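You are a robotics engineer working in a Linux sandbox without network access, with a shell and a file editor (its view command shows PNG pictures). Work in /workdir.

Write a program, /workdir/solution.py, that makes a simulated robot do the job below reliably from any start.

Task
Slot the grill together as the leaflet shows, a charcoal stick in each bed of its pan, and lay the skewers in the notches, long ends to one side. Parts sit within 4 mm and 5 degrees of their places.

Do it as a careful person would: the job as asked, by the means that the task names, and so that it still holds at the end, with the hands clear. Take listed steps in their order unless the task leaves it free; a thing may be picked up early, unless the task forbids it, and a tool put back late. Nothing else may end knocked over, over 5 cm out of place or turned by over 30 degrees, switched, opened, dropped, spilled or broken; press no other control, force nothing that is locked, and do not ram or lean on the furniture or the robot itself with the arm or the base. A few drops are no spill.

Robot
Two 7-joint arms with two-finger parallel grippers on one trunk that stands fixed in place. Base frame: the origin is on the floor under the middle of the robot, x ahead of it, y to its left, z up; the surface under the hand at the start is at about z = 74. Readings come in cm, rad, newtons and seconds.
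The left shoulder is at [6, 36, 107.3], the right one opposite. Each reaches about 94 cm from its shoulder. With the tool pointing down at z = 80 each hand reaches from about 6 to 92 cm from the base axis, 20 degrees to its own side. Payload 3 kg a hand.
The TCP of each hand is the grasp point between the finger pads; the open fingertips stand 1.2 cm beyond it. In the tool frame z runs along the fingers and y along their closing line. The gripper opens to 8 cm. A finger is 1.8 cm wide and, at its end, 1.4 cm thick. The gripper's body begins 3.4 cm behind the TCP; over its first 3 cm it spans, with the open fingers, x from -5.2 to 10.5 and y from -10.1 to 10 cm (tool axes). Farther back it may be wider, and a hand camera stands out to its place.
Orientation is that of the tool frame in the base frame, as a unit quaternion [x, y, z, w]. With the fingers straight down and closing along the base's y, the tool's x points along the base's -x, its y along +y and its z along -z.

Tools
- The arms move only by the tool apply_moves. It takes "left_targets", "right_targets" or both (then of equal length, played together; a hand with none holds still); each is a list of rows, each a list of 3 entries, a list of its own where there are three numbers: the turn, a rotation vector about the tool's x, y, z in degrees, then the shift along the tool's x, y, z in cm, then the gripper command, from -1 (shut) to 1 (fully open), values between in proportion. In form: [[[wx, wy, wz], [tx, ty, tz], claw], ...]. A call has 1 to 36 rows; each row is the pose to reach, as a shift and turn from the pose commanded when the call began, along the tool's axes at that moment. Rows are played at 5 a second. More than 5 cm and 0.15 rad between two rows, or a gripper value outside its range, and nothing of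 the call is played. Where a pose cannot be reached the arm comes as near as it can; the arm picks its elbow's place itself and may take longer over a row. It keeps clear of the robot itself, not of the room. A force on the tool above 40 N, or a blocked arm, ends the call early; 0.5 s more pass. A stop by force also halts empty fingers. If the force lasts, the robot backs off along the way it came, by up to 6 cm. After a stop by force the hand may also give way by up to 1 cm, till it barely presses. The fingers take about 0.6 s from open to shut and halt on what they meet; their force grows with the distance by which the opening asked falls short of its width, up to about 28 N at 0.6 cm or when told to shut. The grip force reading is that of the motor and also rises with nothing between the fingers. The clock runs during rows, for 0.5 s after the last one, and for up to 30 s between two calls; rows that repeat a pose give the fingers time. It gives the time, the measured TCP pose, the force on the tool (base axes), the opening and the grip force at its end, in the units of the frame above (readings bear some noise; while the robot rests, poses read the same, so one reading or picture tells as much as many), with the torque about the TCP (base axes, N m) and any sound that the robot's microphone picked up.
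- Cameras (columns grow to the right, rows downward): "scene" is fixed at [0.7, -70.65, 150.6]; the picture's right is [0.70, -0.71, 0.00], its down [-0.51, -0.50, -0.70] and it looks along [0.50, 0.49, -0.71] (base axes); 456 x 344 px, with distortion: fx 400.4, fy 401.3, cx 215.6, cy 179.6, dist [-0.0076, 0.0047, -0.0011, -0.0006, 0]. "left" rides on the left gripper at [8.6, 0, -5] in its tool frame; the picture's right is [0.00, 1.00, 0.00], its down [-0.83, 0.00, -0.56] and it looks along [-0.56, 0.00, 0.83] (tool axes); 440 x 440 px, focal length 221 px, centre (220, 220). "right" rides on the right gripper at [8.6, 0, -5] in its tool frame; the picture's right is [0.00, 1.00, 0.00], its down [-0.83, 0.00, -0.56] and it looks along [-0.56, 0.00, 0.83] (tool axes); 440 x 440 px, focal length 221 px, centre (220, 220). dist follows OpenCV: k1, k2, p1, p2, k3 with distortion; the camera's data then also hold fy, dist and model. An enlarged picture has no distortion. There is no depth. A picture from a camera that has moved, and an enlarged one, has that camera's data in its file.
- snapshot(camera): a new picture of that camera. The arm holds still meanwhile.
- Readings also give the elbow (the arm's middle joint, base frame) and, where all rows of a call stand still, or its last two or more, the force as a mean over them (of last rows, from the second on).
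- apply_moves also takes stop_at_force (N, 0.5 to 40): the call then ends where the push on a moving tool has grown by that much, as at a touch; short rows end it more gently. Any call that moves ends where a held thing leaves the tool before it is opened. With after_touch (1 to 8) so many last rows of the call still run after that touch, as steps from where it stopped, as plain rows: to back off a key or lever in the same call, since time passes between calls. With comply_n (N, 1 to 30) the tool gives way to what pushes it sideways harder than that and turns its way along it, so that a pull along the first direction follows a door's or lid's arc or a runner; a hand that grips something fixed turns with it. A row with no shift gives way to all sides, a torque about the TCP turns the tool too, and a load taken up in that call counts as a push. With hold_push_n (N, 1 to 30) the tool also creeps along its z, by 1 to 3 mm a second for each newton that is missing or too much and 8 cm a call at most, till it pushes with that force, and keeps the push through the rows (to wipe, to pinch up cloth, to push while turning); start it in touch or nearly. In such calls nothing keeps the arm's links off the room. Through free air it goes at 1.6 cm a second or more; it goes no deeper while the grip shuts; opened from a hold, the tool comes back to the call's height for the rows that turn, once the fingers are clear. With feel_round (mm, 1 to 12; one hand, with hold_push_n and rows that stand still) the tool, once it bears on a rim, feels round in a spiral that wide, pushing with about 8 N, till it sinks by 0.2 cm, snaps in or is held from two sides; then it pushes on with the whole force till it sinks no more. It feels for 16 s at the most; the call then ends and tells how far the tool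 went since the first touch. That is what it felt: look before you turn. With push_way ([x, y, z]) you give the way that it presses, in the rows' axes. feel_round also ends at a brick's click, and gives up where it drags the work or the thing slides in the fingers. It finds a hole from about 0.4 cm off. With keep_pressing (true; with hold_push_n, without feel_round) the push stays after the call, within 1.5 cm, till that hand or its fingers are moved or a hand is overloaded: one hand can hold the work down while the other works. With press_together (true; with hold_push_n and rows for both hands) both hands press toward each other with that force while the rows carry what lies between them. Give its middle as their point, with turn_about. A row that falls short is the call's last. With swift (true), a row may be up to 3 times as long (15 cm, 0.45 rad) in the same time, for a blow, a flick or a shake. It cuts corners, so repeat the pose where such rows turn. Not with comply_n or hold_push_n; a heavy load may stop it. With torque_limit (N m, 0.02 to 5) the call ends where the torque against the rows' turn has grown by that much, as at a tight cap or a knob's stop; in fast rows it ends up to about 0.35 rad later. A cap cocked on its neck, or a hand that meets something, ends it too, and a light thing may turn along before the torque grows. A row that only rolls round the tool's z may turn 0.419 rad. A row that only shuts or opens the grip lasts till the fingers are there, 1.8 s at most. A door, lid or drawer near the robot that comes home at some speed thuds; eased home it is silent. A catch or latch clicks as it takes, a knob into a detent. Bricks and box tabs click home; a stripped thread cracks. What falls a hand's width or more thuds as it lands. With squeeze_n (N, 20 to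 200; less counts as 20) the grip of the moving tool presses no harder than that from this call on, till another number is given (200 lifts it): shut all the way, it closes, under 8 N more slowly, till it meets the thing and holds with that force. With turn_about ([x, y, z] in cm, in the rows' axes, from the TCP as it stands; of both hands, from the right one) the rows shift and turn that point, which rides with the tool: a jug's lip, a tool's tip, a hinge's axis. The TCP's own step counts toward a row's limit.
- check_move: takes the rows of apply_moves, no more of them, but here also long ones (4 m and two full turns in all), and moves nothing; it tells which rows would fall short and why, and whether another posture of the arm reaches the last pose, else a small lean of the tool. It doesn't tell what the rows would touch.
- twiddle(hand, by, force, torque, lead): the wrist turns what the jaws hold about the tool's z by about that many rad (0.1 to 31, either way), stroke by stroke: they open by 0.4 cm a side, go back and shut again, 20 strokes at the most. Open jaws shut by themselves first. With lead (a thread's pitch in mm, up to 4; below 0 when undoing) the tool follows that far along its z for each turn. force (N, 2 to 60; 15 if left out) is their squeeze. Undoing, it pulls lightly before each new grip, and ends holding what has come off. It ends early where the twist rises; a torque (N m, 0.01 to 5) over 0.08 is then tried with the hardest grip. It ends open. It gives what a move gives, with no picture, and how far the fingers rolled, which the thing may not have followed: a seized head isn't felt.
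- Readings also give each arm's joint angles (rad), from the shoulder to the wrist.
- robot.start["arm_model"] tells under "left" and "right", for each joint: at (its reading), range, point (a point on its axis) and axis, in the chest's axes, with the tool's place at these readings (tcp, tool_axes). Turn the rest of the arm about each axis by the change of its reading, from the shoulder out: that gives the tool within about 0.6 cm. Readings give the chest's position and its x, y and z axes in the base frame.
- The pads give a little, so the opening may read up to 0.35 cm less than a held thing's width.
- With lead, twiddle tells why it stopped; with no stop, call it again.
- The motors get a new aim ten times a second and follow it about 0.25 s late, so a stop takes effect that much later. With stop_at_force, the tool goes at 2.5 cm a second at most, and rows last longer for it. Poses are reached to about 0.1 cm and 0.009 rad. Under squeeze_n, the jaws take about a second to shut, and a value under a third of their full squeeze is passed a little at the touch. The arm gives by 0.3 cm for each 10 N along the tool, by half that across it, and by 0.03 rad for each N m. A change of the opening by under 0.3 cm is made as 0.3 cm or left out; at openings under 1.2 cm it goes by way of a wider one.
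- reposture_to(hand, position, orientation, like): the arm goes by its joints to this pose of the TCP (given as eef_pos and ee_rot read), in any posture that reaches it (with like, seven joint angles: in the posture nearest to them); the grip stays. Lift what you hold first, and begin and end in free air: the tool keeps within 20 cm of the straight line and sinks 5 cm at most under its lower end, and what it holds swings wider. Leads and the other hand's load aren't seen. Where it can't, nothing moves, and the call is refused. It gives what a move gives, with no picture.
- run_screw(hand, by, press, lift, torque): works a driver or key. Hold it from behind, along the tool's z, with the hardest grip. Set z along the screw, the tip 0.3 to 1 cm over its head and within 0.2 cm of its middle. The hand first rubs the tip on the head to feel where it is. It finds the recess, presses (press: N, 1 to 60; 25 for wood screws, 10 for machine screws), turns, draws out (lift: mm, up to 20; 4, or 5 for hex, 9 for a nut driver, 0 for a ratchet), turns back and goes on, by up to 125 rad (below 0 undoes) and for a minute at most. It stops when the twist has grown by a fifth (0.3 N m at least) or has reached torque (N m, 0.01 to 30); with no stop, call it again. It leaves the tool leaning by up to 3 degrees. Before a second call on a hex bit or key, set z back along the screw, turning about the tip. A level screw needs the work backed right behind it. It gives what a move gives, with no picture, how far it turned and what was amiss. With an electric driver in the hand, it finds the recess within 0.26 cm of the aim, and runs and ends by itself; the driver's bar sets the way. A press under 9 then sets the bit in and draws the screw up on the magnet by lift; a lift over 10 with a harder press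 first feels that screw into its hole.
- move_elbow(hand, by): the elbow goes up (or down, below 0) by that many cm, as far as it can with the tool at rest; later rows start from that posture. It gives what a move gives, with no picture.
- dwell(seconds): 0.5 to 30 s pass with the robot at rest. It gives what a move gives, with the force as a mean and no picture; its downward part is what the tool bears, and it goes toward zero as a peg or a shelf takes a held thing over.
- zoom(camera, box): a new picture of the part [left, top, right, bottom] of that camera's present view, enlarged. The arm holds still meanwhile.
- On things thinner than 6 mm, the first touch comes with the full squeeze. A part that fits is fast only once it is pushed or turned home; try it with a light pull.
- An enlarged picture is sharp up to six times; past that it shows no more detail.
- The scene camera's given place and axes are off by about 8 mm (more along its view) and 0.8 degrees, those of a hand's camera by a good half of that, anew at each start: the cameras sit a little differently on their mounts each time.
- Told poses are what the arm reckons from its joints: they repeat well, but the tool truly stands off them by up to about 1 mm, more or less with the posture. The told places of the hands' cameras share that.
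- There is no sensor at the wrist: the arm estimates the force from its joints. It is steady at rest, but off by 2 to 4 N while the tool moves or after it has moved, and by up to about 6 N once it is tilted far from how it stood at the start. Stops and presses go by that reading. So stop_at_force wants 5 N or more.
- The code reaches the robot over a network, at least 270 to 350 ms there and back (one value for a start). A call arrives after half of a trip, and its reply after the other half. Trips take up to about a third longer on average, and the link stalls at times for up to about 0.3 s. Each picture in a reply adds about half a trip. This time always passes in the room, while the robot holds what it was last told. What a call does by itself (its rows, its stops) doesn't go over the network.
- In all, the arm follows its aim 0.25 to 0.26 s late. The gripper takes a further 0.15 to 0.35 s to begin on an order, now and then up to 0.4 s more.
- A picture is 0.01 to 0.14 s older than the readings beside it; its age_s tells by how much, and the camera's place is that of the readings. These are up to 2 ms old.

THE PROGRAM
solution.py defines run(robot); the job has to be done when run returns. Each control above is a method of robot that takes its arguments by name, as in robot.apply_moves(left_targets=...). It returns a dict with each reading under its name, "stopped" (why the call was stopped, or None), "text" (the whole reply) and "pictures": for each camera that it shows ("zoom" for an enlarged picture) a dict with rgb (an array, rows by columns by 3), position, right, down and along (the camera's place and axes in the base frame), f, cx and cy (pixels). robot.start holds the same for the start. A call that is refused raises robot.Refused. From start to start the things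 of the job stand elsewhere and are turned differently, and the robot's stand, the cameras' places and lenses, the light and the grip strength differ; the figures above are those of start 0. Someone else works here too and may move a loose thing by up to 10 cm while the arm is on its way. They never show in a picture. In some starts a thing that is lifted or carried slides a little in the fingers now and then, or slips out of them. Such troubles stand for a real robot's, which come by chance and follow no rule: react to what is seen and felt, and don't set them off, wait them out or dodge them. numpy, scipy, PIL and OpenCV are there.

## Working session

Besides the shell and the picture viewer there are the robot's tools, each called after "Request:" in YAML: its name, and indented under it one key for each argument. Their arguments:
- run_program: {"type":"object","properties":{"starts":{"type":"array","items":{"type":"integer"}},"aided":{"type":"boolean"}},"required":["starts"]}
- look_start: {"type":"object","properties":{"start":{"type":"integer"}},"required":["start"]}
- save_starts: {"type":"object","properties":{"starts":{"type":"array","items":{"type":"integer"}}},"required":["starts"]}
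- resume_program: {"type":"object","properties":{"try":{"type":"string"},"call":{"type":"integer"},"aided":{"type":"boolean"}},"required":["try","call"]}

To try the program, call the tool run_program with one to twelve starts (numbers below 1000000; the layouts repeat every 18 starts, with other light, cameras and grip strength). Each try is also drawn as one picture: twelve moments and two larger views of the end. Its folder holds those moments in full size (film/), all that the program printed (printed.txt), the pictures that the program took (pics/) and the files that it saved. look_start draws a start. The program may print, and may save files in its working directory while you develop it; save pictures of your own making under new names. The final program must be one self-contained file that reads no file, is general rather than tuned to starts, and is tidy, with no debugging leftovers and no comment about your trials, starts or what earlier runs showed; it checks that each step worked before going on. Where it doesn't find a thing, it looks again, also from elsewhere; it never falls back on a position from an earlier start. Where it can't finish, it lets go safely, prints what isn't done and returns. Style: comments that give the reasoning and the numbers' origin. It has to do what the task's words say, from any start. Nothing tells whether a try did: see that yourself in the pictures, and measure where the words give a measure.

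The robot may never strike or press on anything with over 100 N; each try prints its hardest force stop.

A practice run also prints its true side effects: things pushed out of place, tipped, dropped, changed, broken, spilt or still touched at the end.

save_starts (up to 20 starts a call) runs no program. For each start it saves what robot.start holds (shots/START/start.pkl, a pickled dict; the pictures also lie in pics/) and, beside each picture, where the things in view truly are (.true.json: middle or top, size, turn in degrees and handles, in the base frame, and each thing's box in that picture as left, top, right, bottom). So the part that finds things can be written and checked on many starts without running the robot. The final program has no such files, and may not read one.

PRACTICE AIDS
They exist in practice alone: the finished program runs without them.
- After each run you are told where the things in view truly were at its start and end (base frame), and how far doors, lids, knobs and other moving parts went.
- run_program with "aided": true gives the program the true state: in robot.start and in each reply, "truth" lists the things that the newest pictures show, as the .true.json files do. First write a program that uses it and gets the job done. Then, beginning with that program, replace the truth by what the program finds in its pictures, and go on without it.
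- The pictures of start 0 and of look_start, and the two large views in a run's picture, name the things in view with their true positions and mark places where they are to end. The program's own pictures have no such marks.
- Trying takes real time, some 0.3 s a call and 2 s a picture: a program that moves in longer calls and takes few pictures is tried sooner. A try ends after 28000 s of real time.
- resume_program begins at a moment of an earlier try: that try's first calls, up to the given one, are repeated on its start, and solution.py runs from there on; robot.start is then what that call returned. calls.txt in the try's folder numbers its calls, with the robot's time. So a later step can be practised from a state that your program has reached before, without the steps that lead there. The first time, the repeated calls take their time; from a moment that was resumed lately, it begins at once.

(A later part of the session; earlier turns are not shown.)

View /workdir/pics/a.png

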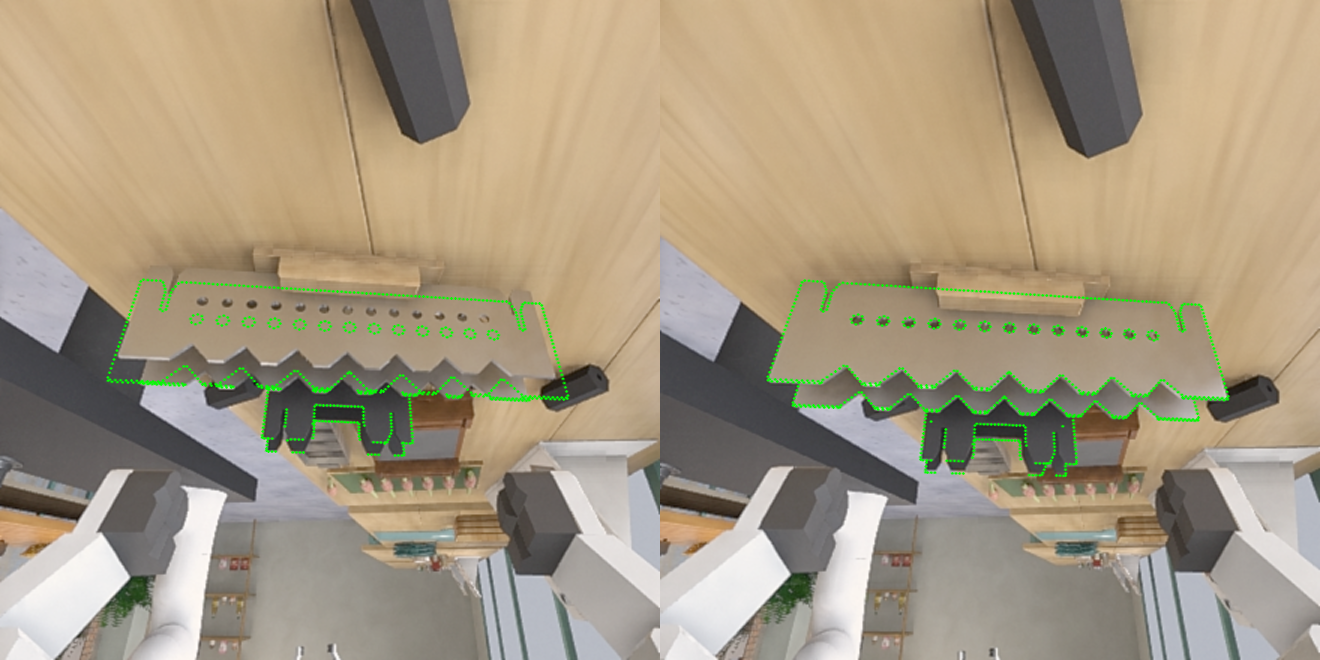

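```bash
cd /workdir; wc -l src/*; cat src/g_job.py
```

```text
  183 src/a_geom.py
  166 src/b_shapes.py
  267 src/c_view.py
  226 src/d_world.py
  185 src/e_arm.py
  313 src/f_plan.py
  354 src/g_job.py
 1694 total


# ---------------------------------------------------------------- the job

# Camera stations for each arm (x, y toward its side, z, yaw, pitch). From the first round the
# cameras see all that the arms reach; the second looks behind what stands in their way.
PARK = 27, 66, 114, -45, 5
UPRIGHT = 44, 30, 117, 0, 15
ROUNDS = [[UPRIGHT, (64, 28, 117, 0, 15), (52, 2, 117, 0, 20), PARK],
          [(55, 55, 115, -40, 25), (68, 40, 114, -80, 25), (62, 12, 115, 70, 25),
           (38, 15, 115, 0, 30), PARK]]
# How a part may have slid in the fingers: in their plane, hardly out of it. The pan's figure
# takes in the difference between the arms, since only the other hand's camera guides it.
IN_HAND = {**dict.fromkeys(PLATES, [0.5, 0.06, 0.4, 0.7, 3, 0.7]), PAN: [0.5, 0.2, 0.4, 0.7, 3, 0.7],
           **dict.fromkeys(SMALL, [0.17, 0.06, 0.13, 0.3, 1.2, 0.3])}


class Job:
    def __init__(self, robot):
        self.arms = [Arm(robot, side) for side in ("left", "right")]
        self.world = World()
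        self.planner = Planner(self.world, self.arms)
        self.stands = None

    def other(self, arm):
        return self.arms[arm is self.arms[0]]

    def travel(self, arm, goal):
        # An empty hand passes over the height of the finished grill, in case things were moved.
        far = not arm.held and not close(arm.pose, goal, 6, 30)
        points = self.planner.path(arm, goal, TABLE + 18 * far)
        if not points:
            raise Trouble(f"the {arm.side} arm has no free way")
        for point in points:
            arm.move(point)

    def park(self, arm):
        if not close(arm.pose, arm.camera_at(*PARK), 1, 5):
            self.travel(arm, arm.camera_at(*PARK))

    def send(self, arm, goal):
        self.park(self.other(arm))
        self.travel(arm, goal)

    def unwind(self, arm):
        """The shoulder's first and third joint wind up against each other whenever the upper arm
        passes the upright. There, high over the table, they unwind with the tool at rest."""
        if abs(arm.angles[2]) > 1.2:
            self.send(arm, arm.camera_at(*UPRIGHT))
            arm.reposture()

    def look(self, arm, at=None):
        other = self.other(arm)
        hand = other.pose @ hand_solid(other.opening)
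        return arm.look(join([hand, other.solid(other.pose, other.opening, False)[len(hand):]]), at)

    def survey(self):
        self.stands, views = None, []
        for stations in ROUNDS:
            for arm in self.arms:
                self.unwind(arm)
                own = []
                for station in stations:
                    self.send(arm, arm.camera_at(*station))
                    if not arm.held:
                        arm.gap = 8
                        if arm.mount is CAMERA_MOUNT:
                            arm.calibrate()
                    own.append(self.look(arm))
                    if arm.held:
                        own[-1].hand = join([own[-1].hand, arm.held.solid])
                if arm.wood is None:
                    arm.wood = wood_colour(own)
                for view in own:
                    view.wood = arm.wood
                views += own
            if not self.world.take_stock(views):
                break

    def steps(self):
        """The leaflet's steps for the grill as it stands: the first skewer tells the long ends'
        side, and the beds are where the pan is, which has 3 mm of play along its length."""
        base = self.world.base
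        parts = {thing.shape: thing.local for thing in self.world.riders(base)[::-1]}
        long_ends = np.sign(parts[SKEWER][1, 0]) if SKEWER in parts else self.planner.long_ends(base.pose)
        return leaflet_steps(long_ends, parts.get(PAN, PAN_PLACE))

    def fills(self, thing, place):
        """Whether a thing sits in a place of the grill: 4 mm and 5 degrees, less what is unsure."""
        return thing.parent is self.world.base and any(
            close(pose, thing.local, 0.35, 4.5) for pose in either_way(thing.shape, place))

    def state(self):
        """For each step: the shape, its open places, and the things of it that fill none."""
        for shape, places in self.steps():
            things = self.world.all(shape)
            yield (shape, [place for place in places if not any(self.fills(t, place) for t in things)],
                   [t for t in things if not any(self.fills(t, place) for place in places)])

    def grill_to_come(self, stand, shape):
        """The room that a grill on this stand will have taken by the end of this shape's step."""
        solids = [stand @ BASE.solid]
        for part, places in self.steps():
            solids.append(swept(stand @ stack(places), part.solid))
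            if part is shape:
                return join(solids)

    def detour(self, thing, stand, places):
        return self.planner.detour(thing, targets(thing.shape, stand, places),
                                   self.grill_to_come(stand, thing.shape))

    def shifting(self, base):
        """A plan that brings the bare base to where all of the grill is in reach, if it is not."""
        if self.world.riders(base) or not base.parent and self.planner.workable(base.pose):
            return None
        plan = self.planner.plan([base], *(self.stands or self.planner.better_stands(base)))
        # Later plans keep to this stand, since other things may be cleared out of its way first.
        self.stands = plan and (plan.target[None], 0)
        return plan

    def next_plan(self):
        """What to move next, or None when all places are filled."""
        base, planner = self.world.base, self.planner
        if base is None:
            raise Trouble("the base is not to be seen")
        to_do = [step for step in self.state() if step[1]]
        if not to_do:
            return None
        shifting = self.shifting(base)
        stand = shifting.target if shifting else base.pose
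        held = [arm.held for arm in self.arms if arm.held]
        # What the growing grill would wall in is laid aside while the hand still gets at it.
        for shape, places, things in to_do[1:]:
            for thing in things if shape not in PLATES else []:
                if thing in held or not held and planner.walled_in(thing, self.grill_to_come(stand, shape)):
                    plan = self.detour(thing, stand, places)
                    if plan:
                        return plan
        if shifting:
            return shifting
        shape, places, things = to_do[0]
        # A part in a hand comes first, then one that lies amiss on the grill.
        things = ([thing for thing in things if thing in held]
                  or [thing for thing in things if thing.parent is base] or things)
        if not things:
            raise Trouble(f"no {shape.name} is to be seen")
        # The farthest place gets the first choice among the parts; one on the grill takes the nearest.
        middle = np.mean([thing.pose[:3, 3] for thing in things], 0)
        places.sort(key=lambda place: norm((stand @ place)[:3, 3] - middle),
                    reverse=things[0].parent is not base)
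        plans = itertools.chain(
            (planner.plan(things, targets(shape, stand, [place]), limit=EASY) for place in places),
            (self.detour(thing, stand, places) for thing in things if shape not in PLATES),
            (planner.plan(things, targets(shape, stand, [place])) for place in places))
        plan = next(filter(None, plans), None)
        if not plan:
            raise Trouble(f"there is no way to get a {shape.name} to its place")
        return plan

    def face(self, arm, thing, pose):
        """Brings an empty hand's camera before the long side that a part has at this pose."""
        arm.gap = 8
        self.travel(arm, self.planner.viewpoint(arm, thing, pose))

    def close_up(self, arm, thing):
        return self.look(arm, carry(thing.pose, thing.shape.corners * 1.3 - [0, 0, 2]))

    def pick(self, arm, thing, grip):
        """Takes a thing after a close look. Returns False if the plan has to be made anew."""
        spread = lying_spread(thing.shape)
        self.unwind(arm)
        if thing.shape not in SMALL:
            self.unwind(self.other(arm))
        if thing.shape in PLATES:
            # From over its grip the camera sees a plate edge on, so it first looks at its face.
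            self.park(self.other(arm))
            self.face(arm, thing, thing.pose)
            views = [self.close_up(arm, thing)]
            self.world.measure(thing.parent or thing, views, spread)
            self.world.measure(thing, views, [0.3, 0.1, 0.1, 1, 0.5, 0.5])
            spread = [0.05, 0.25, 0.05, 1, 0.1, 1]
        arm.gap = grip.gap
        self.send(arm, thing.pose @ grip.pick @ STAND_OFF)
        thing.failed.append(id(grip))
        # A small thing is looked at once more from just above, since it may have been moved.
        for short in (3, 0) if thing.shape in SMALL else (0,):
            self.world.measure(thing, [self.look(arm)], spread)
            goal = thing.pose @ grip.pick
            if not np.isfinite(self.planner.taking(arm, thing, grip) + arm.strain(goal)):
                arm.move(self.planner.clear_of_all(arm, arm.pose))
                return False
            back = (inv(goal) @ arm.pose)[2, 3]
            arm.move(goal @ shift(z=back))
            if not arm.move(goal @ shift(z=-short), gently=True):
                raise Trouble(f"the hand met something on its way to the {thing.shape.name}")
        # The gripper's full squeeze can crush a stalk; 20 N is its least.
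        arm.set_gap(0, squeeze_n=20 if thing.shape in SMALL else 200)
        if not -0.12 - 0.15 * grip.width < arm.opening - grip.width < 0.22:
            arm.set_gap(grip.gap)
            raise Trouble(f"the fingers missed the {thing.shape.name}")
        # A stick that has rolled in the fingers is 3 mm narrower, and would roll again in its bed.
        rolled = thing.shape is STICK and arm.opening < grip.width - 0.17
        if not rolled:
            thing.failed.pop()
        arm.held, arm.origin = thing, (arm.pose, thing.parent)
        arm.grip = grip._replace(cost=EASY if rolled else 0)
        thing.parent, thing.local = arm, inv(grip.hold)
        arm.move(self.planner.clear_of_all(arm, arm.pose))
        return not rolled

    def watch(self, arm, thing):
        """The other hand's view of a part at the grill, brought into line with the grill as it
        was last measured, which cancels the difference between the two arms."""
        base, view = self.world.base, self.close_up(self.other(arm), thing)
        seen = self.world.expect(base, [view], [0.2, 0.2, 0.1, 0.1, 0.1, 0.3])
        view.camera = base.pose @ inv(seen) @ view.camera
        return view

    def find_grill(self, arm, view):
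        """Measures the grill under a held part. The pan hides it from the hand that holds it, and
        a stick has to meet the pan, wherever in its play that sits."""
        world, shape = self.world, arm.held.shape
        if shape is STICK:
            pan, = world.all(PAN)
            world.base.pose = world.expect(pan, [view], lying_spread(PAN)) @ inv(pan.local)
        else:
            views = [self.look(self.other(arm)) if shape is PAN else view]
            world.measure(world.base, views, lying_spread(BASE))

    def find_load(self, arm, view):
        """Measures how a part sits in the fingers."""
        thing = arm.held
        pose = self.world.expect(thing, [view], IN_HAND[thing.shape])
        # The skewers differ in girth, which spoils so close a fit: only a clear slide counts.
        if thing.shape is not SKEWER:
            thing.pose = pose
        elif not close(pose, thing.pose, 2, 12):
            raise Trouble("the skewer has slid in the fingers")

    def seat(self, arm, target):
        """Sets the held part into its place in the grill, and measures how it sits there. A large
        part is watched by the other hand, since its own camera sees it edge on."""
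        thing, base = arm.held, self.world.base
        place, watched = inv(base.pose) @ target, thing.shape not in SMALL
        self.send(arm, self.planner.clear_of_all(arm, target @ inv(thing.local)))
        if watched:
            self.face(self.other(arm), thing, target)
        for _ in range(3):
            view = self.look(arm)
            self.find_grill(arm, view)
            self.find_load(arm, self.watch(arm, thing) if watched else view)
            target = base.pose @ place
            goal = release_pose(thing, target)
            above = shift(z=arm.pose[2, 3] - goal[2, 3]) @ goal
            arm.move(above)
            if arm.move(goal, gently=True):
                if watched:
                    self.find_load(arm, self.watch(arm, thing))
                if not watched or close(thing.pose, target, 0.4, 3):
                    break
            arm.move(above)
        else:
            raise Trouble(f"the {thing.shape.name} does not go home")
        self.let_go(arm, base)
        thing.local = place
        views = [self.watch(arm, thing) if watched else self.look(arm)]
        # A small part in its seat has its height from that; only one that is amiss may lie higher.
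        self.world.measure(thing, views, SETTLED if watched else lying_spread(thing.shape))
        if not self.fills(thing, place):
            self.world.measure(thing, views, SETTLED)
        elif thing.shape in PLATES:
            # Its slot holds a plate more exactly than the camera measures it.
            thing.local = place

    def set_down(self, arm, goal, parent=None):
        """Lowers the hand to the goal, or till its load touches, and lets go. It comes from high
        enough for a load that hangs from the fingers."""
        self.send(arm, self.planner.clear_of_all(arm, shift(z=5) @ goal))
        arm.move(goal, gently=True)
        self.let_go(arm, parent)

    def put(self, arm, target):
        thing, goal = arm.held, release_pose(arm.held, target)
        if on_grill(goal):
            self.seat(arm, target)
        else:
            self.set_down(arm, goal)
            self.world.measure(thing, [self.look(arm)], lying_spread(thing.shape))

    def let_go(self, arm, parent):
        arm.held.attach(parent)
        arm.held = None
        arm.set_gap(release_gap(arm.grip))
        arm.move(arm.pose @ STAND_OFF)

    def back_off(self):
        """Brings the hands clear of the work, and notes whether they still hold what they did."""
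        for arm in self.arms:
            if arm.held:
                arm.set_gap(0)
            if arm.lost_hold():
                self.world.things.remove(arm.held)
                arm.held = None
            if arm.pose[2, 3] < TABLE + 22:
                arm.move(self.planner.clear_of_all(arm, arm.pose))

    def work(self):
        """Moves part after part. It surveys the table first, after any trouble, and to check the
        result, and it gives up after five troubles in a row or four moves for each part."""
        troubles = moves = 0
        while troubles < 5 and moves < 64:
            try:
                self.back_off()
                for arm in self.arms:
                    # A load is not carried about for a survey, but a plate goes back into its
                    # holder only at need. If putting it back has failed, the survey comes first.
                    if arm.held and troubles in ((3,) if arm.held.shape in PLATES else (1, 3)):
                        self.set_down(arm, *arm.origin)
                self.survey()
                surveyed = moves
                while moves < 64 and (plan := self.next_plan()):
                    moves += 1
                    if plan.arm.held or self.pick(plan.arm, plan.thing, plan.grip):
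                        self.put(plan.arm, plan.target)
                        troubles = 0
                if moves == surveyed:
                    return
            except Trouble as trouble:
                print(f"Trouble: {trouble}.")
                troubles += 1

    def finish(self):
        """Leaves the hands empty and out of the way, and tells what is not done."""
        try:
            self.back_off()
            for arm in self.arms:
                if arm.held:
                    self.set_down(arm, *arm.origin)
                self.park(arm)
        except Trouble as trouble:
            print(f"The hands are not clear: {trouble}.")
        if self.world.base is None:
            print("Not done: the grill's base was not found.")
            return
        undone = [f"{len(places)} x {shape.name}" for shape, places, _ in self.state() if places]
        print(f"Not done: {', '.join(undone)}." if undone else "The grill is built and laid.")


def run(robot):
    job = Job(robot)
    try:
        job.work()
    finally:
        job.finish()
```

```bash
cd /workdir; cat src/d_world.py src/b_shapes.py
```

```text
# ---------------------------------------------------------------- what stands where

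class Thing:
    """A shape at a pose. It rides with its parent (the base, the holder or a hand), if any."""

    def __init__(self, shape, pose, parent=None):
        self.shape, self.parent = shape, parent
        self.pose = pose
        self.failed = []

    @property
    def pose(self):
        return self.parent.pose @ self.local if self.parent else self.local

    @pose.setter
    def pose(self, pose):
        self.local = inv(self.parent.pose) @ pose if self.parent else pose

    @property
    def solid(self):
        return self.pose @ self.shape.solid

    def attach(self, parent):
        pose = self.pose
        self.parent = parent
        self.pose = pose


def assembled(shape, parts):
    """One shape of a thing and of the (shape, pose) parts that ride with it. Only plates have so
    little play in their seats that their edges tell where the whole stands."""
    members = [(shape, np.eye(4))] + parts
    return Shape(shape.name, join([pose @ member.solid for member, pose in members]),
                 np.vstack([carry_edges(pose, member.edges) for member, pose in members
                            if member is shape or member in PLATES]),
                 [(colour, weight, carry(pose, points)) for member, pose in members
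                  for colour, weight, points in member.patches],
                 join([pose @ member.core for member, pose in members]))


def levelled(pose):
    """The pose rolled about its x until its y is level."""
    return pose @ turn(x=-np.degrees(np.arctan2(pose[2, 1], pose[2, 2])))


def lying_spread(shape):
    """The doubt about a thing that was seen lying there; a skewer may lean on the board's edge."""
    if shape is SKEWER:
        return np.array([0.4, 0.3, 0.05, 0.01, 1, 2])
    swing = 40 / np.ptp(shape.corners[:, 0])
    return np.array([0.4, 0.4, 0.02 if shape is STICK else 0.05, 0.05, 0.05, swing])


# What the job has. Large things come first, since what is found is left out of later searches.
INVENTORY = [(BASE, 1), (LEAFLET, 1), (HOLDER, 1), (PAN, 1), (TRAY, 1), (SKEWER, 7), (STICK, 4)]
SMALL = SKEWER, STICK
PLATES = END_PLATE, SIDE_PLATE
# How far a part that was let go may have settled from where it was held.
SETTLED = [0.3, 0.3, 0.2, 1.5, 1.5, 1.5]
TABLE_SOLID = box((0, 130), 100, (TABLE - 5, TABLE))


class World:
    """The things found so far, and the finding and measuring of them in pictures."""

    def __init__(self):
        self.things = []
        self.footholds = np.zeros((0, 2), np.float32)
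        self.rng = np.random.default_rng(0)

    def all(self, shape):
        return [thing for thing in self.things if thing.shape is shape]

    @property
    def base(self):
        return next(iter(self.all(BASE)), None)

    def riders(self, thing):
        return [other for other in self.things if other.parent is thing]

    def group(self, thing):
        return [thing, *self.riders(thing)]

    def solid(self, *without):
        """Everything but these things, their riders, and what is in a hand."""
        return join([thing.solid for thing in self.things
                     if thing not in without and thing.parent not in without
                     and not isinstance(thing.parent, Arm)])

    def whole(self, thing):
        return assembled(thing.shape, [(rider.shape, rider.local) for rider in self.riders(thing)])

    def inside_table(self, place):
        """How far a place lies inside the ring of places where things stood, all on the table."""
        outline = cv2.convexHull(self.footholds)
        return cv2.pointPolygonTest(outline, (float(place[0]), float(place[1])), True)

    def fit(self, shape, pose, spread, views, others):
        """The pose that fits the pictures' edges, and the share of the edges that they show."""
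        def sights(guess):
            solid = join([others, guess @ shape.core])
            return [(view, view.visible_edges(guess, shape.edges, solid, 900 // len(views)))
                    for view in views]

        pose, support = fit_edges(pose, np.array(spread, float), sights)
        return levelled(pose) if shape.name == SKEWER.name else pose, support

    def floor(self, places):
        """The height of what lies under these places: the table, or the skewer board on it."""
        on_board = [(abs(carry(inv(board.solid[0]), places)[:, :2]) < 1).all(1)
                    for board in self.all(TRAY)]
        return TABLE + sum(on_board, np.zeros(len(places)))

    def lying(self, shape, pose):
        """The pose made level and set down."""
        floor = self.floor(pose[None, :3, 3])[0] if shape in SMALL else TABLE
        return shift(*pose[:2, 3], floor + shape.rest) @ spin(heading(pose[:3, 0]))

    def sight(self, thing, views, spread):
        """The pose in which the views show a thing with its riders, or None if they do not."""
        guess = thing.pose if thing.parent else self.lying(thing.shape, thing.pose)
        loads = [other.solid for other in self.things
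                 if isinstance(other.parent, Arm) and other is not thing]
        shape, others = self.whole(thing), join([self.solid(thing), *loads])
        best, bar = None, 0.5
        # After a middling fit it may be farther off than thought, but that has to fit much better.
        for scale in (1, np.where(np.array(spread) > 0.1, 3, 1)):
            pose, support = self.fit(shape, guess, np.multiply(spread, scale), views, others)
            if support > bar:
                best, bar = pose, support + 0.12
            if bar > 0.9:
                break
            bar = max(bar, 0.75)
        return best

    def expect(self, thing, views, spread):
        pose = self.sight(thing, views, spread)
        if pose is None:
            raise Trouble(f"the {thing.shape.name} is not where it should be")
        return pose

    def measure(self, thing, views, spread):
        thing.pose = self.expect(thing, views, spread)

    def masks(self, views, *without):
        return [view.uncovered(self.solid(*without, *self.all(TRAY))) for view in views]

    def confirm(self, shape, guess, views, *without):
        """The pose near a guess that both edges and colours bear out, or None. Since strong edges
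        nearby can draw a fit away, a second one keeps close to the guess."""
        masks, best, bar = self.masks(views, *without), None, 1.15
        for scale in (1, 0.2):
            pose, support = self.fit(shape, guess, scale * lying_spread(shape), views,
                                     self.solid(*without))
            like = likeness(shape, pose, views, masks)
            if min(like, support) > 0.45 and like + support > bar:
                best, bar = pose, like + support
        return best

    def search(self, shape, views, *without):
        """The pose of a shape among the things not yet known, or None."""
        rests = [shift(z=TABLE + board + shape.rest) for board in range(1 + (shape in SMALL))]
        masks, refuted = self.masks(views, *without), []

        def allowed(places):
            # Nearer than 22 cm stands the robot itself.
            tests = [places[:, 0] > 22, norm(places[:, :2], axis=1) < 130]
            if shape in SMALL:
                tests.append(abs(places[:, 2] - shape.rest - self.floor(places)) < 0.5)
            return np.all(tests + [norm(places - place, axis=1) > 3 for place in refuted], 0)

        for _ in range(3):
            guess = likeliest_pose(shape, rests, views, masks, allowed, self.rng)
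            if guess is None:
                break
            pose = self.confirm(shape, guess, views, *without)
            if pose is not None:
                return pose
            refuted.append(guess[:3, 3])
        return None

    def check_grill(self, views):
        """Checks the loose parts that lie uppermost on the grill. A close look has told their
        places better than a survey does, so they count as moved only if they are far off."""
        parts = self.riders(self.base) if self.base else []
        covered = any(part.shape is SKEWER for part in parts)
        for part in parts:
            if part.shape is SKEWER or part.shape is STICK and not covered:
                pose = self.sight(part, views, SETTLED)
                if pose is None:
                    self.things.remove(part)
                elif not close(pose, part.pose, 0.6, 6):
                    part.pose = pose

    def take_stock(self, views):
        """Checks what is known and looks for what is not; returns the names of what is missing."""
        for thing in [thing for thing in self.things if thing.parent is None]:
            if self.riders(thing):
                pose = self.sight(thing, views, lying_spread(thing.shape))
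                if pose is None:
                    pose = self.search(self.whole(thing), views, thing)
                if pose is not None:
                    thing.pose = pose
            elif thing.shape is not HOLDER:
                pose = self.confirm(thing.shape, self.lying(thing.shape, thing.pose), views, thing)
                if pose is None:
                    self.things.remove(thing)
                else:
                    thing.pose = pose
        self.check_grill(views)
        missing = []
        for shape, count in INVENTORY:
            parts = HOLDER_PLACES if shape is HOLDER else []
            while len(self.all(shape)) < count:
                pose = self.search(assembled(shape, parts) if parts else shape, views)
                if pose is None:
                    missing.append(shape.name)
                    break
                thing = Thing(shape, pose)
                self.things += [thing] + [Thing(part, pose @ place, thing) for part, place in parts]
                # What is large stands on the table with all of its foot; a skewer may overhang.
                foot = carry(pose, shape.corners * (shape is not SKEWER))[:, :2]
                self.footholds = np.vstack([self.footholds, foot], dtype=np.float32)
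        return missing


# ---------------------------------------------------------------- shapes

class Shape:
    """What a kind of thing is like, in its own frame (x along its length, z up).

    solid serves for collisions and for what it hides, edges for fitting, and patches for finding
    it: (colour, weight, points), the colour being expected there or, under a weight below zero,
    not expected. The first patch has the colour by which the thing is looked for. A round thing
    has a core, inside its surface, for what it hides of itself.
    """

    def __init__(self, name, solid, edges=np.zeros((0, 13)), patches=(), core=None):
        self.name, self.solid, self.edges, self.patches = name, solid, edges, patches
        self.core = solid if core is None else core
        self.corners = carry(solid, CUBE).reshape(-1, 3)
        self.rest = -self.corners[:, 2].min()


def both(*values):
    return [side * value for value in values for side in (1, -1)]


def plate(half, vents, crease):
    """The edges of an upright plate, from the right half of its outline (bottom to top) and the
    middles of its 8 mm vent holes."""
    hole = 0.42 * np.array([(np.sin(a), np.cos(a)) for a in (np.arange(8) + 0.5) * np.pi / 4])
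    outlines = [np.array(half + [(-x, z) for x, z in half[::-1]])] + [hole + vent for vent in vents]
    return np.vstack([prism(outline, -0.15, 0.15, turn(x=90), crease) for outline in outlines])


def fourfold(lines):
    """Level edges seen from above, each with its mirror images in x and y."""
    return np.vstack([edge(*(np.array(line) * [x, y, 1])) for line in lines
                      for x in (1, -1) for y in (1, -1)])


def lathe(profile, sides=16):
    """The edges of a body turned about x, from its profile of (x, radius)."""
    def round_x(x, radius, k):
        angle = 2 * np.pi * k / sides
        return np.array([x, radius * np.cos(angle), radius * np.sin(angle)])

    slopes = [(r0 - r1, x1 - x0) for (x0, r0), (x1, r1) in itertools.pairwise(profile)]
    normals = unit(np.array([(-1, 0), *slopes, (1, 0)]))
    edges = []
    for k, (n, point) in itertools.product(range(sides), enumerate(profile)):
        edges.append(edge(round_x(*point, k), round_x(*point, k + 1),
                          [round_x(*normal, k + 0.5) for normal in normals[n:n + 2]], False))
        if n:
            edges.append(edge(round_x(*profile[n - 1], k), round_x(*point, k),
                              [round_x(*normals[n], k + half) for half in both(0.5)], False))
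    return np.vstack(edges)


SLOTS = both(12.5)
SLITS = both(4.5)
# The outer beds are at 8.4; a little farther in, the finger has more room at the pan's wall.
BEDS = both(2.8, 8.35)
NOTCHES = 3.4 * np.arange(-3, 4)

BASE = Shape(
    "base",
    join([box(15, 7.5, (0, 1.6))] + [box(1.8, 7.2, (1.6, 4), shift(x)) for x in SLOTS]),
    fourfold([((0, y, 1.63), (9.6, y, 1.63)) for y in (6.5, 7.39)]
             + [((10.54, 0, 1.65), (10.54, 6, 1.65))]
             + [((x, 0, 4), (x, 5.5, 4)) for x in (10.92, 12.09, 12.9, 14.04)]
             + [((11.2, y, 4), (13.8, y, 4)) for y in (6.32, 7.04)]
             + [((x, 5.87, 4), (x + 0.7, 5.87, 4)) for x in (11.1, 13.1)]),
    [("brown", 1, lattice(both(11.5, 13.5), np.arange(-6, 7, 2), 4)),
     ("grey", 1, lattice(np.arange(-8, 9, 4), (-5.5, 0, 5.5), 1.6))])

END_PLATE = Shape(
    "end plate",
    join([box(6, 0.15, (0, 7))] + [box(1.95, 0.15, (7, 10), shift(x)) for x in both(4.05)]),
    plate([(6, 0), (6, 10), (5.08, 10), (4.69, 9.2), (4.69, 7.5), (4.31, 7.5), (4.31, 9.2),
           (3.92, 10), (2.68, 10), (2.05, 8.5), (2.05, 7)],
          [(1.8 * k, 3.7) for k in range(-2, 3)], crease=False),
    [("black", 1, np.vstack([lattice(both(1.8, 5.3), 0, (2.5, 4.8, 6.3)),
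                             lattice(both(3.3), 0, (7.5, 9))])),
     ("black", -0.5, np.vstack([lattice(both(7.2), 0, (3, 6, 9)), lattice(both(3.5), 0, 11.5)]))])

SIDE_PLATE = Shape(
    "side plate",
    box(14.5, 0.15, (0, 7.6)),
    plate([(11.92, 0), (12.31, 0.8), (12.31, 2.5), (12.69, 2.5), (12.69, 0.8), (13.08, 0),
           (14.5, 0), (14.5, 7.6)]
          + [(x + dx, z) for x in NOTCHES[:3:-1] for dx, z in ((1.2, 7.6), (0, 6.4), (-1.2, 7.6))]
          + [(1.2, 7.6), (0.01, 6.4)],
          [(1.7 * k, 3) for k in range(-6, 7)], crease=True),
    [("grey", 1, lattice(both(1.7, 5.1, 8.5, 12, 13, 14), 0, 7.6)),
     ("grey", -0.5, lattice(both(1.7, 5.1, 8.5, 12, 13, 14), both(0.8), 7.6))])

PAN = Shape(
    "pan",
    join([box(12, 4, (0, 0.4))]
         + [box(12, 0.15, (0, 2.4), shift(y=y)) for y in both(3.85)]
         + [box(0.15, 4, (0, 2.4), shift(x)) for x in both(11.85)]
         + [box(0.9, 2, (2.1, 2.4), shift(x)) for x in both(12.9)]
         + [box(1.1, 3.6, (0.4, 1.1), shift(x)) for x in (0, *both(5.6, 10.9))]),
    fourfold([((x, 0, 1.11), (x, 3.4, 1.11)) for x in (1.11, 4.49, 6.7, 10.09)]
             + [((x, 3.62, 1.11), (x + length, 3.62, 1.11)) for x, length in ((0, 1), (4.6, 2), (10.2, 1))]
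             + [((0, y, 2.39), (11.4, y, 2.39)) for y in (3.84, 3.99)]
             + [((11.8, 0, 2.39), (11.8, 3.4, 2.39)), ((12, 2.2, 2.39), (12, 3.4, 2.39)),
                ((13.79, 0, 2.41), (13.79, 2, 2.41)), ((12.2, 2, 2.41), (13.8, 2, 2.41))]),
    [("grey", 1, np.vstack([lattice(both(0.3, 5.6, 10.8), (-3, 0, 3), 1.2),
                            lattice(both(13), both(1.2), 2.4)])),
     ("grey", -0.7, np.vstack([lattice(both(3, 9), both(5.6), 1.2), lattice(both(15), both(1), 2.4)]))])

# A charcoal stick is a hexagonal prism that lies on a flat; its frame is at its middle.
STICK = Shape(
    "charcoal stick",
    join([box(3.3, 0.866, 1.5, turn(x=angle)) for angle in (0, 60, 120)]),
    prism(1.72 * np.array([(np.sin(a), -np.cos(a)) for a in np.arange(6) * np.pi / 3]), -3.29, 3.29,
          turn(y=90)),
    [("black", 1, lattice(both(0.9, 2.7), both(0.9), 0)),
     ("black", -0.7, np.vstack([lattice(both(0.9, 2.7), both(3), 0),
                                lattice(both(4.8), both(0.8), 0)]))])

# A skewer's frame is at the middle of the meat, with x toward the long end.
SKEWER = Shape(
    "skewer",
    join([box((-6.2, 12.5), 0.42, 0.42), box(3.3, 1.05, 1.05)]),
    lathe([(-6.22, 0.46), (-3.62, 0.46), (-2.66, 0.99), (-1.2, 1.06), (1.2, 1.06), (2.66, 0.99),
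           (3.62, 0.46), (12.51, 0.39)]),
    [("meat", 1, lattice(both(0.9, 2.6), both(0.45), 0)),
     ("stalk", 1, lattice([-5.6, -4.4, *np.linspace(4.4, 11.9, 6)], 0, 0)),
     ("meat", -0.3, lattice(both(1.3), both(1.8), 0))],
    core=box(3, 0.68, 0.68))

HOLDER = Shape("plate holder", join([box(7, 8.2, (0, 0.8)), box(5.1, 8.2, (0, 2.5))]))
# The plates stand 4 cm apart on the holder's floor, the end plates side by side.
HOLDER_PLACES = [(shape, shift(0, y, 0.8)) for shape, y in
                 ((END_PLATE, -6), (END_PLATE, -2), (SIDE_PLATE, 2), (SIDE_PLATE, 6))]

TRAY = Shape(
    "skewer board",
    box(15.5, 10.4, (0, 1)),
    fourfold([((0, 10, 1), (15, 10, 1)), ((15.1, 0, 1), (15.1, 10, 1))]),
    [("green", 1, np.vstack([lattice(both(2.1, 6.4, 10.7), both(3, 9.2), 1), lattice(both(14.4), both(3, 9.2), 1)])),
     ("green", -1, np.vstack([lattice(both(4, 12), both(11), 1), lattice(both(16.2), both(3, 8), 1)]))])

# The leaflet is an A3 tent card that leans back by 25 degrees; its frame is at its front foot.
LEAFLET_FACE = turn(x=-25)
LEAFLET = Shape(
    "leaflet",
    join([box(21.2, (0, 0.3), (0, 30), LEAFLET_FACE), box(21.2, (0, 19), (0, 0.2)),
          box(21.2, (8, 19), (0, 17))]),
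    carry_edges(LEAFLET_FACE, np.vstack(
        [edge(a, b, [(0, -1, 0)] * 2, spacing=0.6) for a, b in
         (((-21, 0, 0.1), (21, 0, 0.1)), ((21, 0, 0), (21, 0, 29)), ((-21, 0, 0), (-21, 0, 29)))])),
    [("white", 1, carry(LEAFLET_FACE, np.vstack([lattice(np.linspace(-20, 20, 9), 0, 1.2),
                                                 lattice(both(20.2, 10.3), 0, (6, 11))]))),
     ("wood", 0.7, lattice(np.linspace(-20, 20, 9), -1.2, 0)),
     ("wood", 0.7, lattice(both(22.5, 25), (1, 3, 5), 0))])


def hand_solid(opening):
    """The gripper in its tool frame: fingertips, shafts, palm, and the two boxes on its sides."""
    half = opening / 2
    fingers = [box(1.1, np.sort(side * (half + np.array(y))), z) for side in (1, -1)
               for y, z in (((0, 1.32), (-0.65, 1.2)), ((0.6, 1.9), (-1.45, -0.65)),
                            ((1.1, 2.4), (-3.4, -1.45)))]
    return join(fingers + [box(1.8, 10.1, (-4.4, -3.35)), box(2.7, 10.2, (-10, -4.4)),
                           box((-5.3, 0), 4.5, (-10, -4.6)), box((0, 10.6), 2.5, (-9.5, -4.2))])
```

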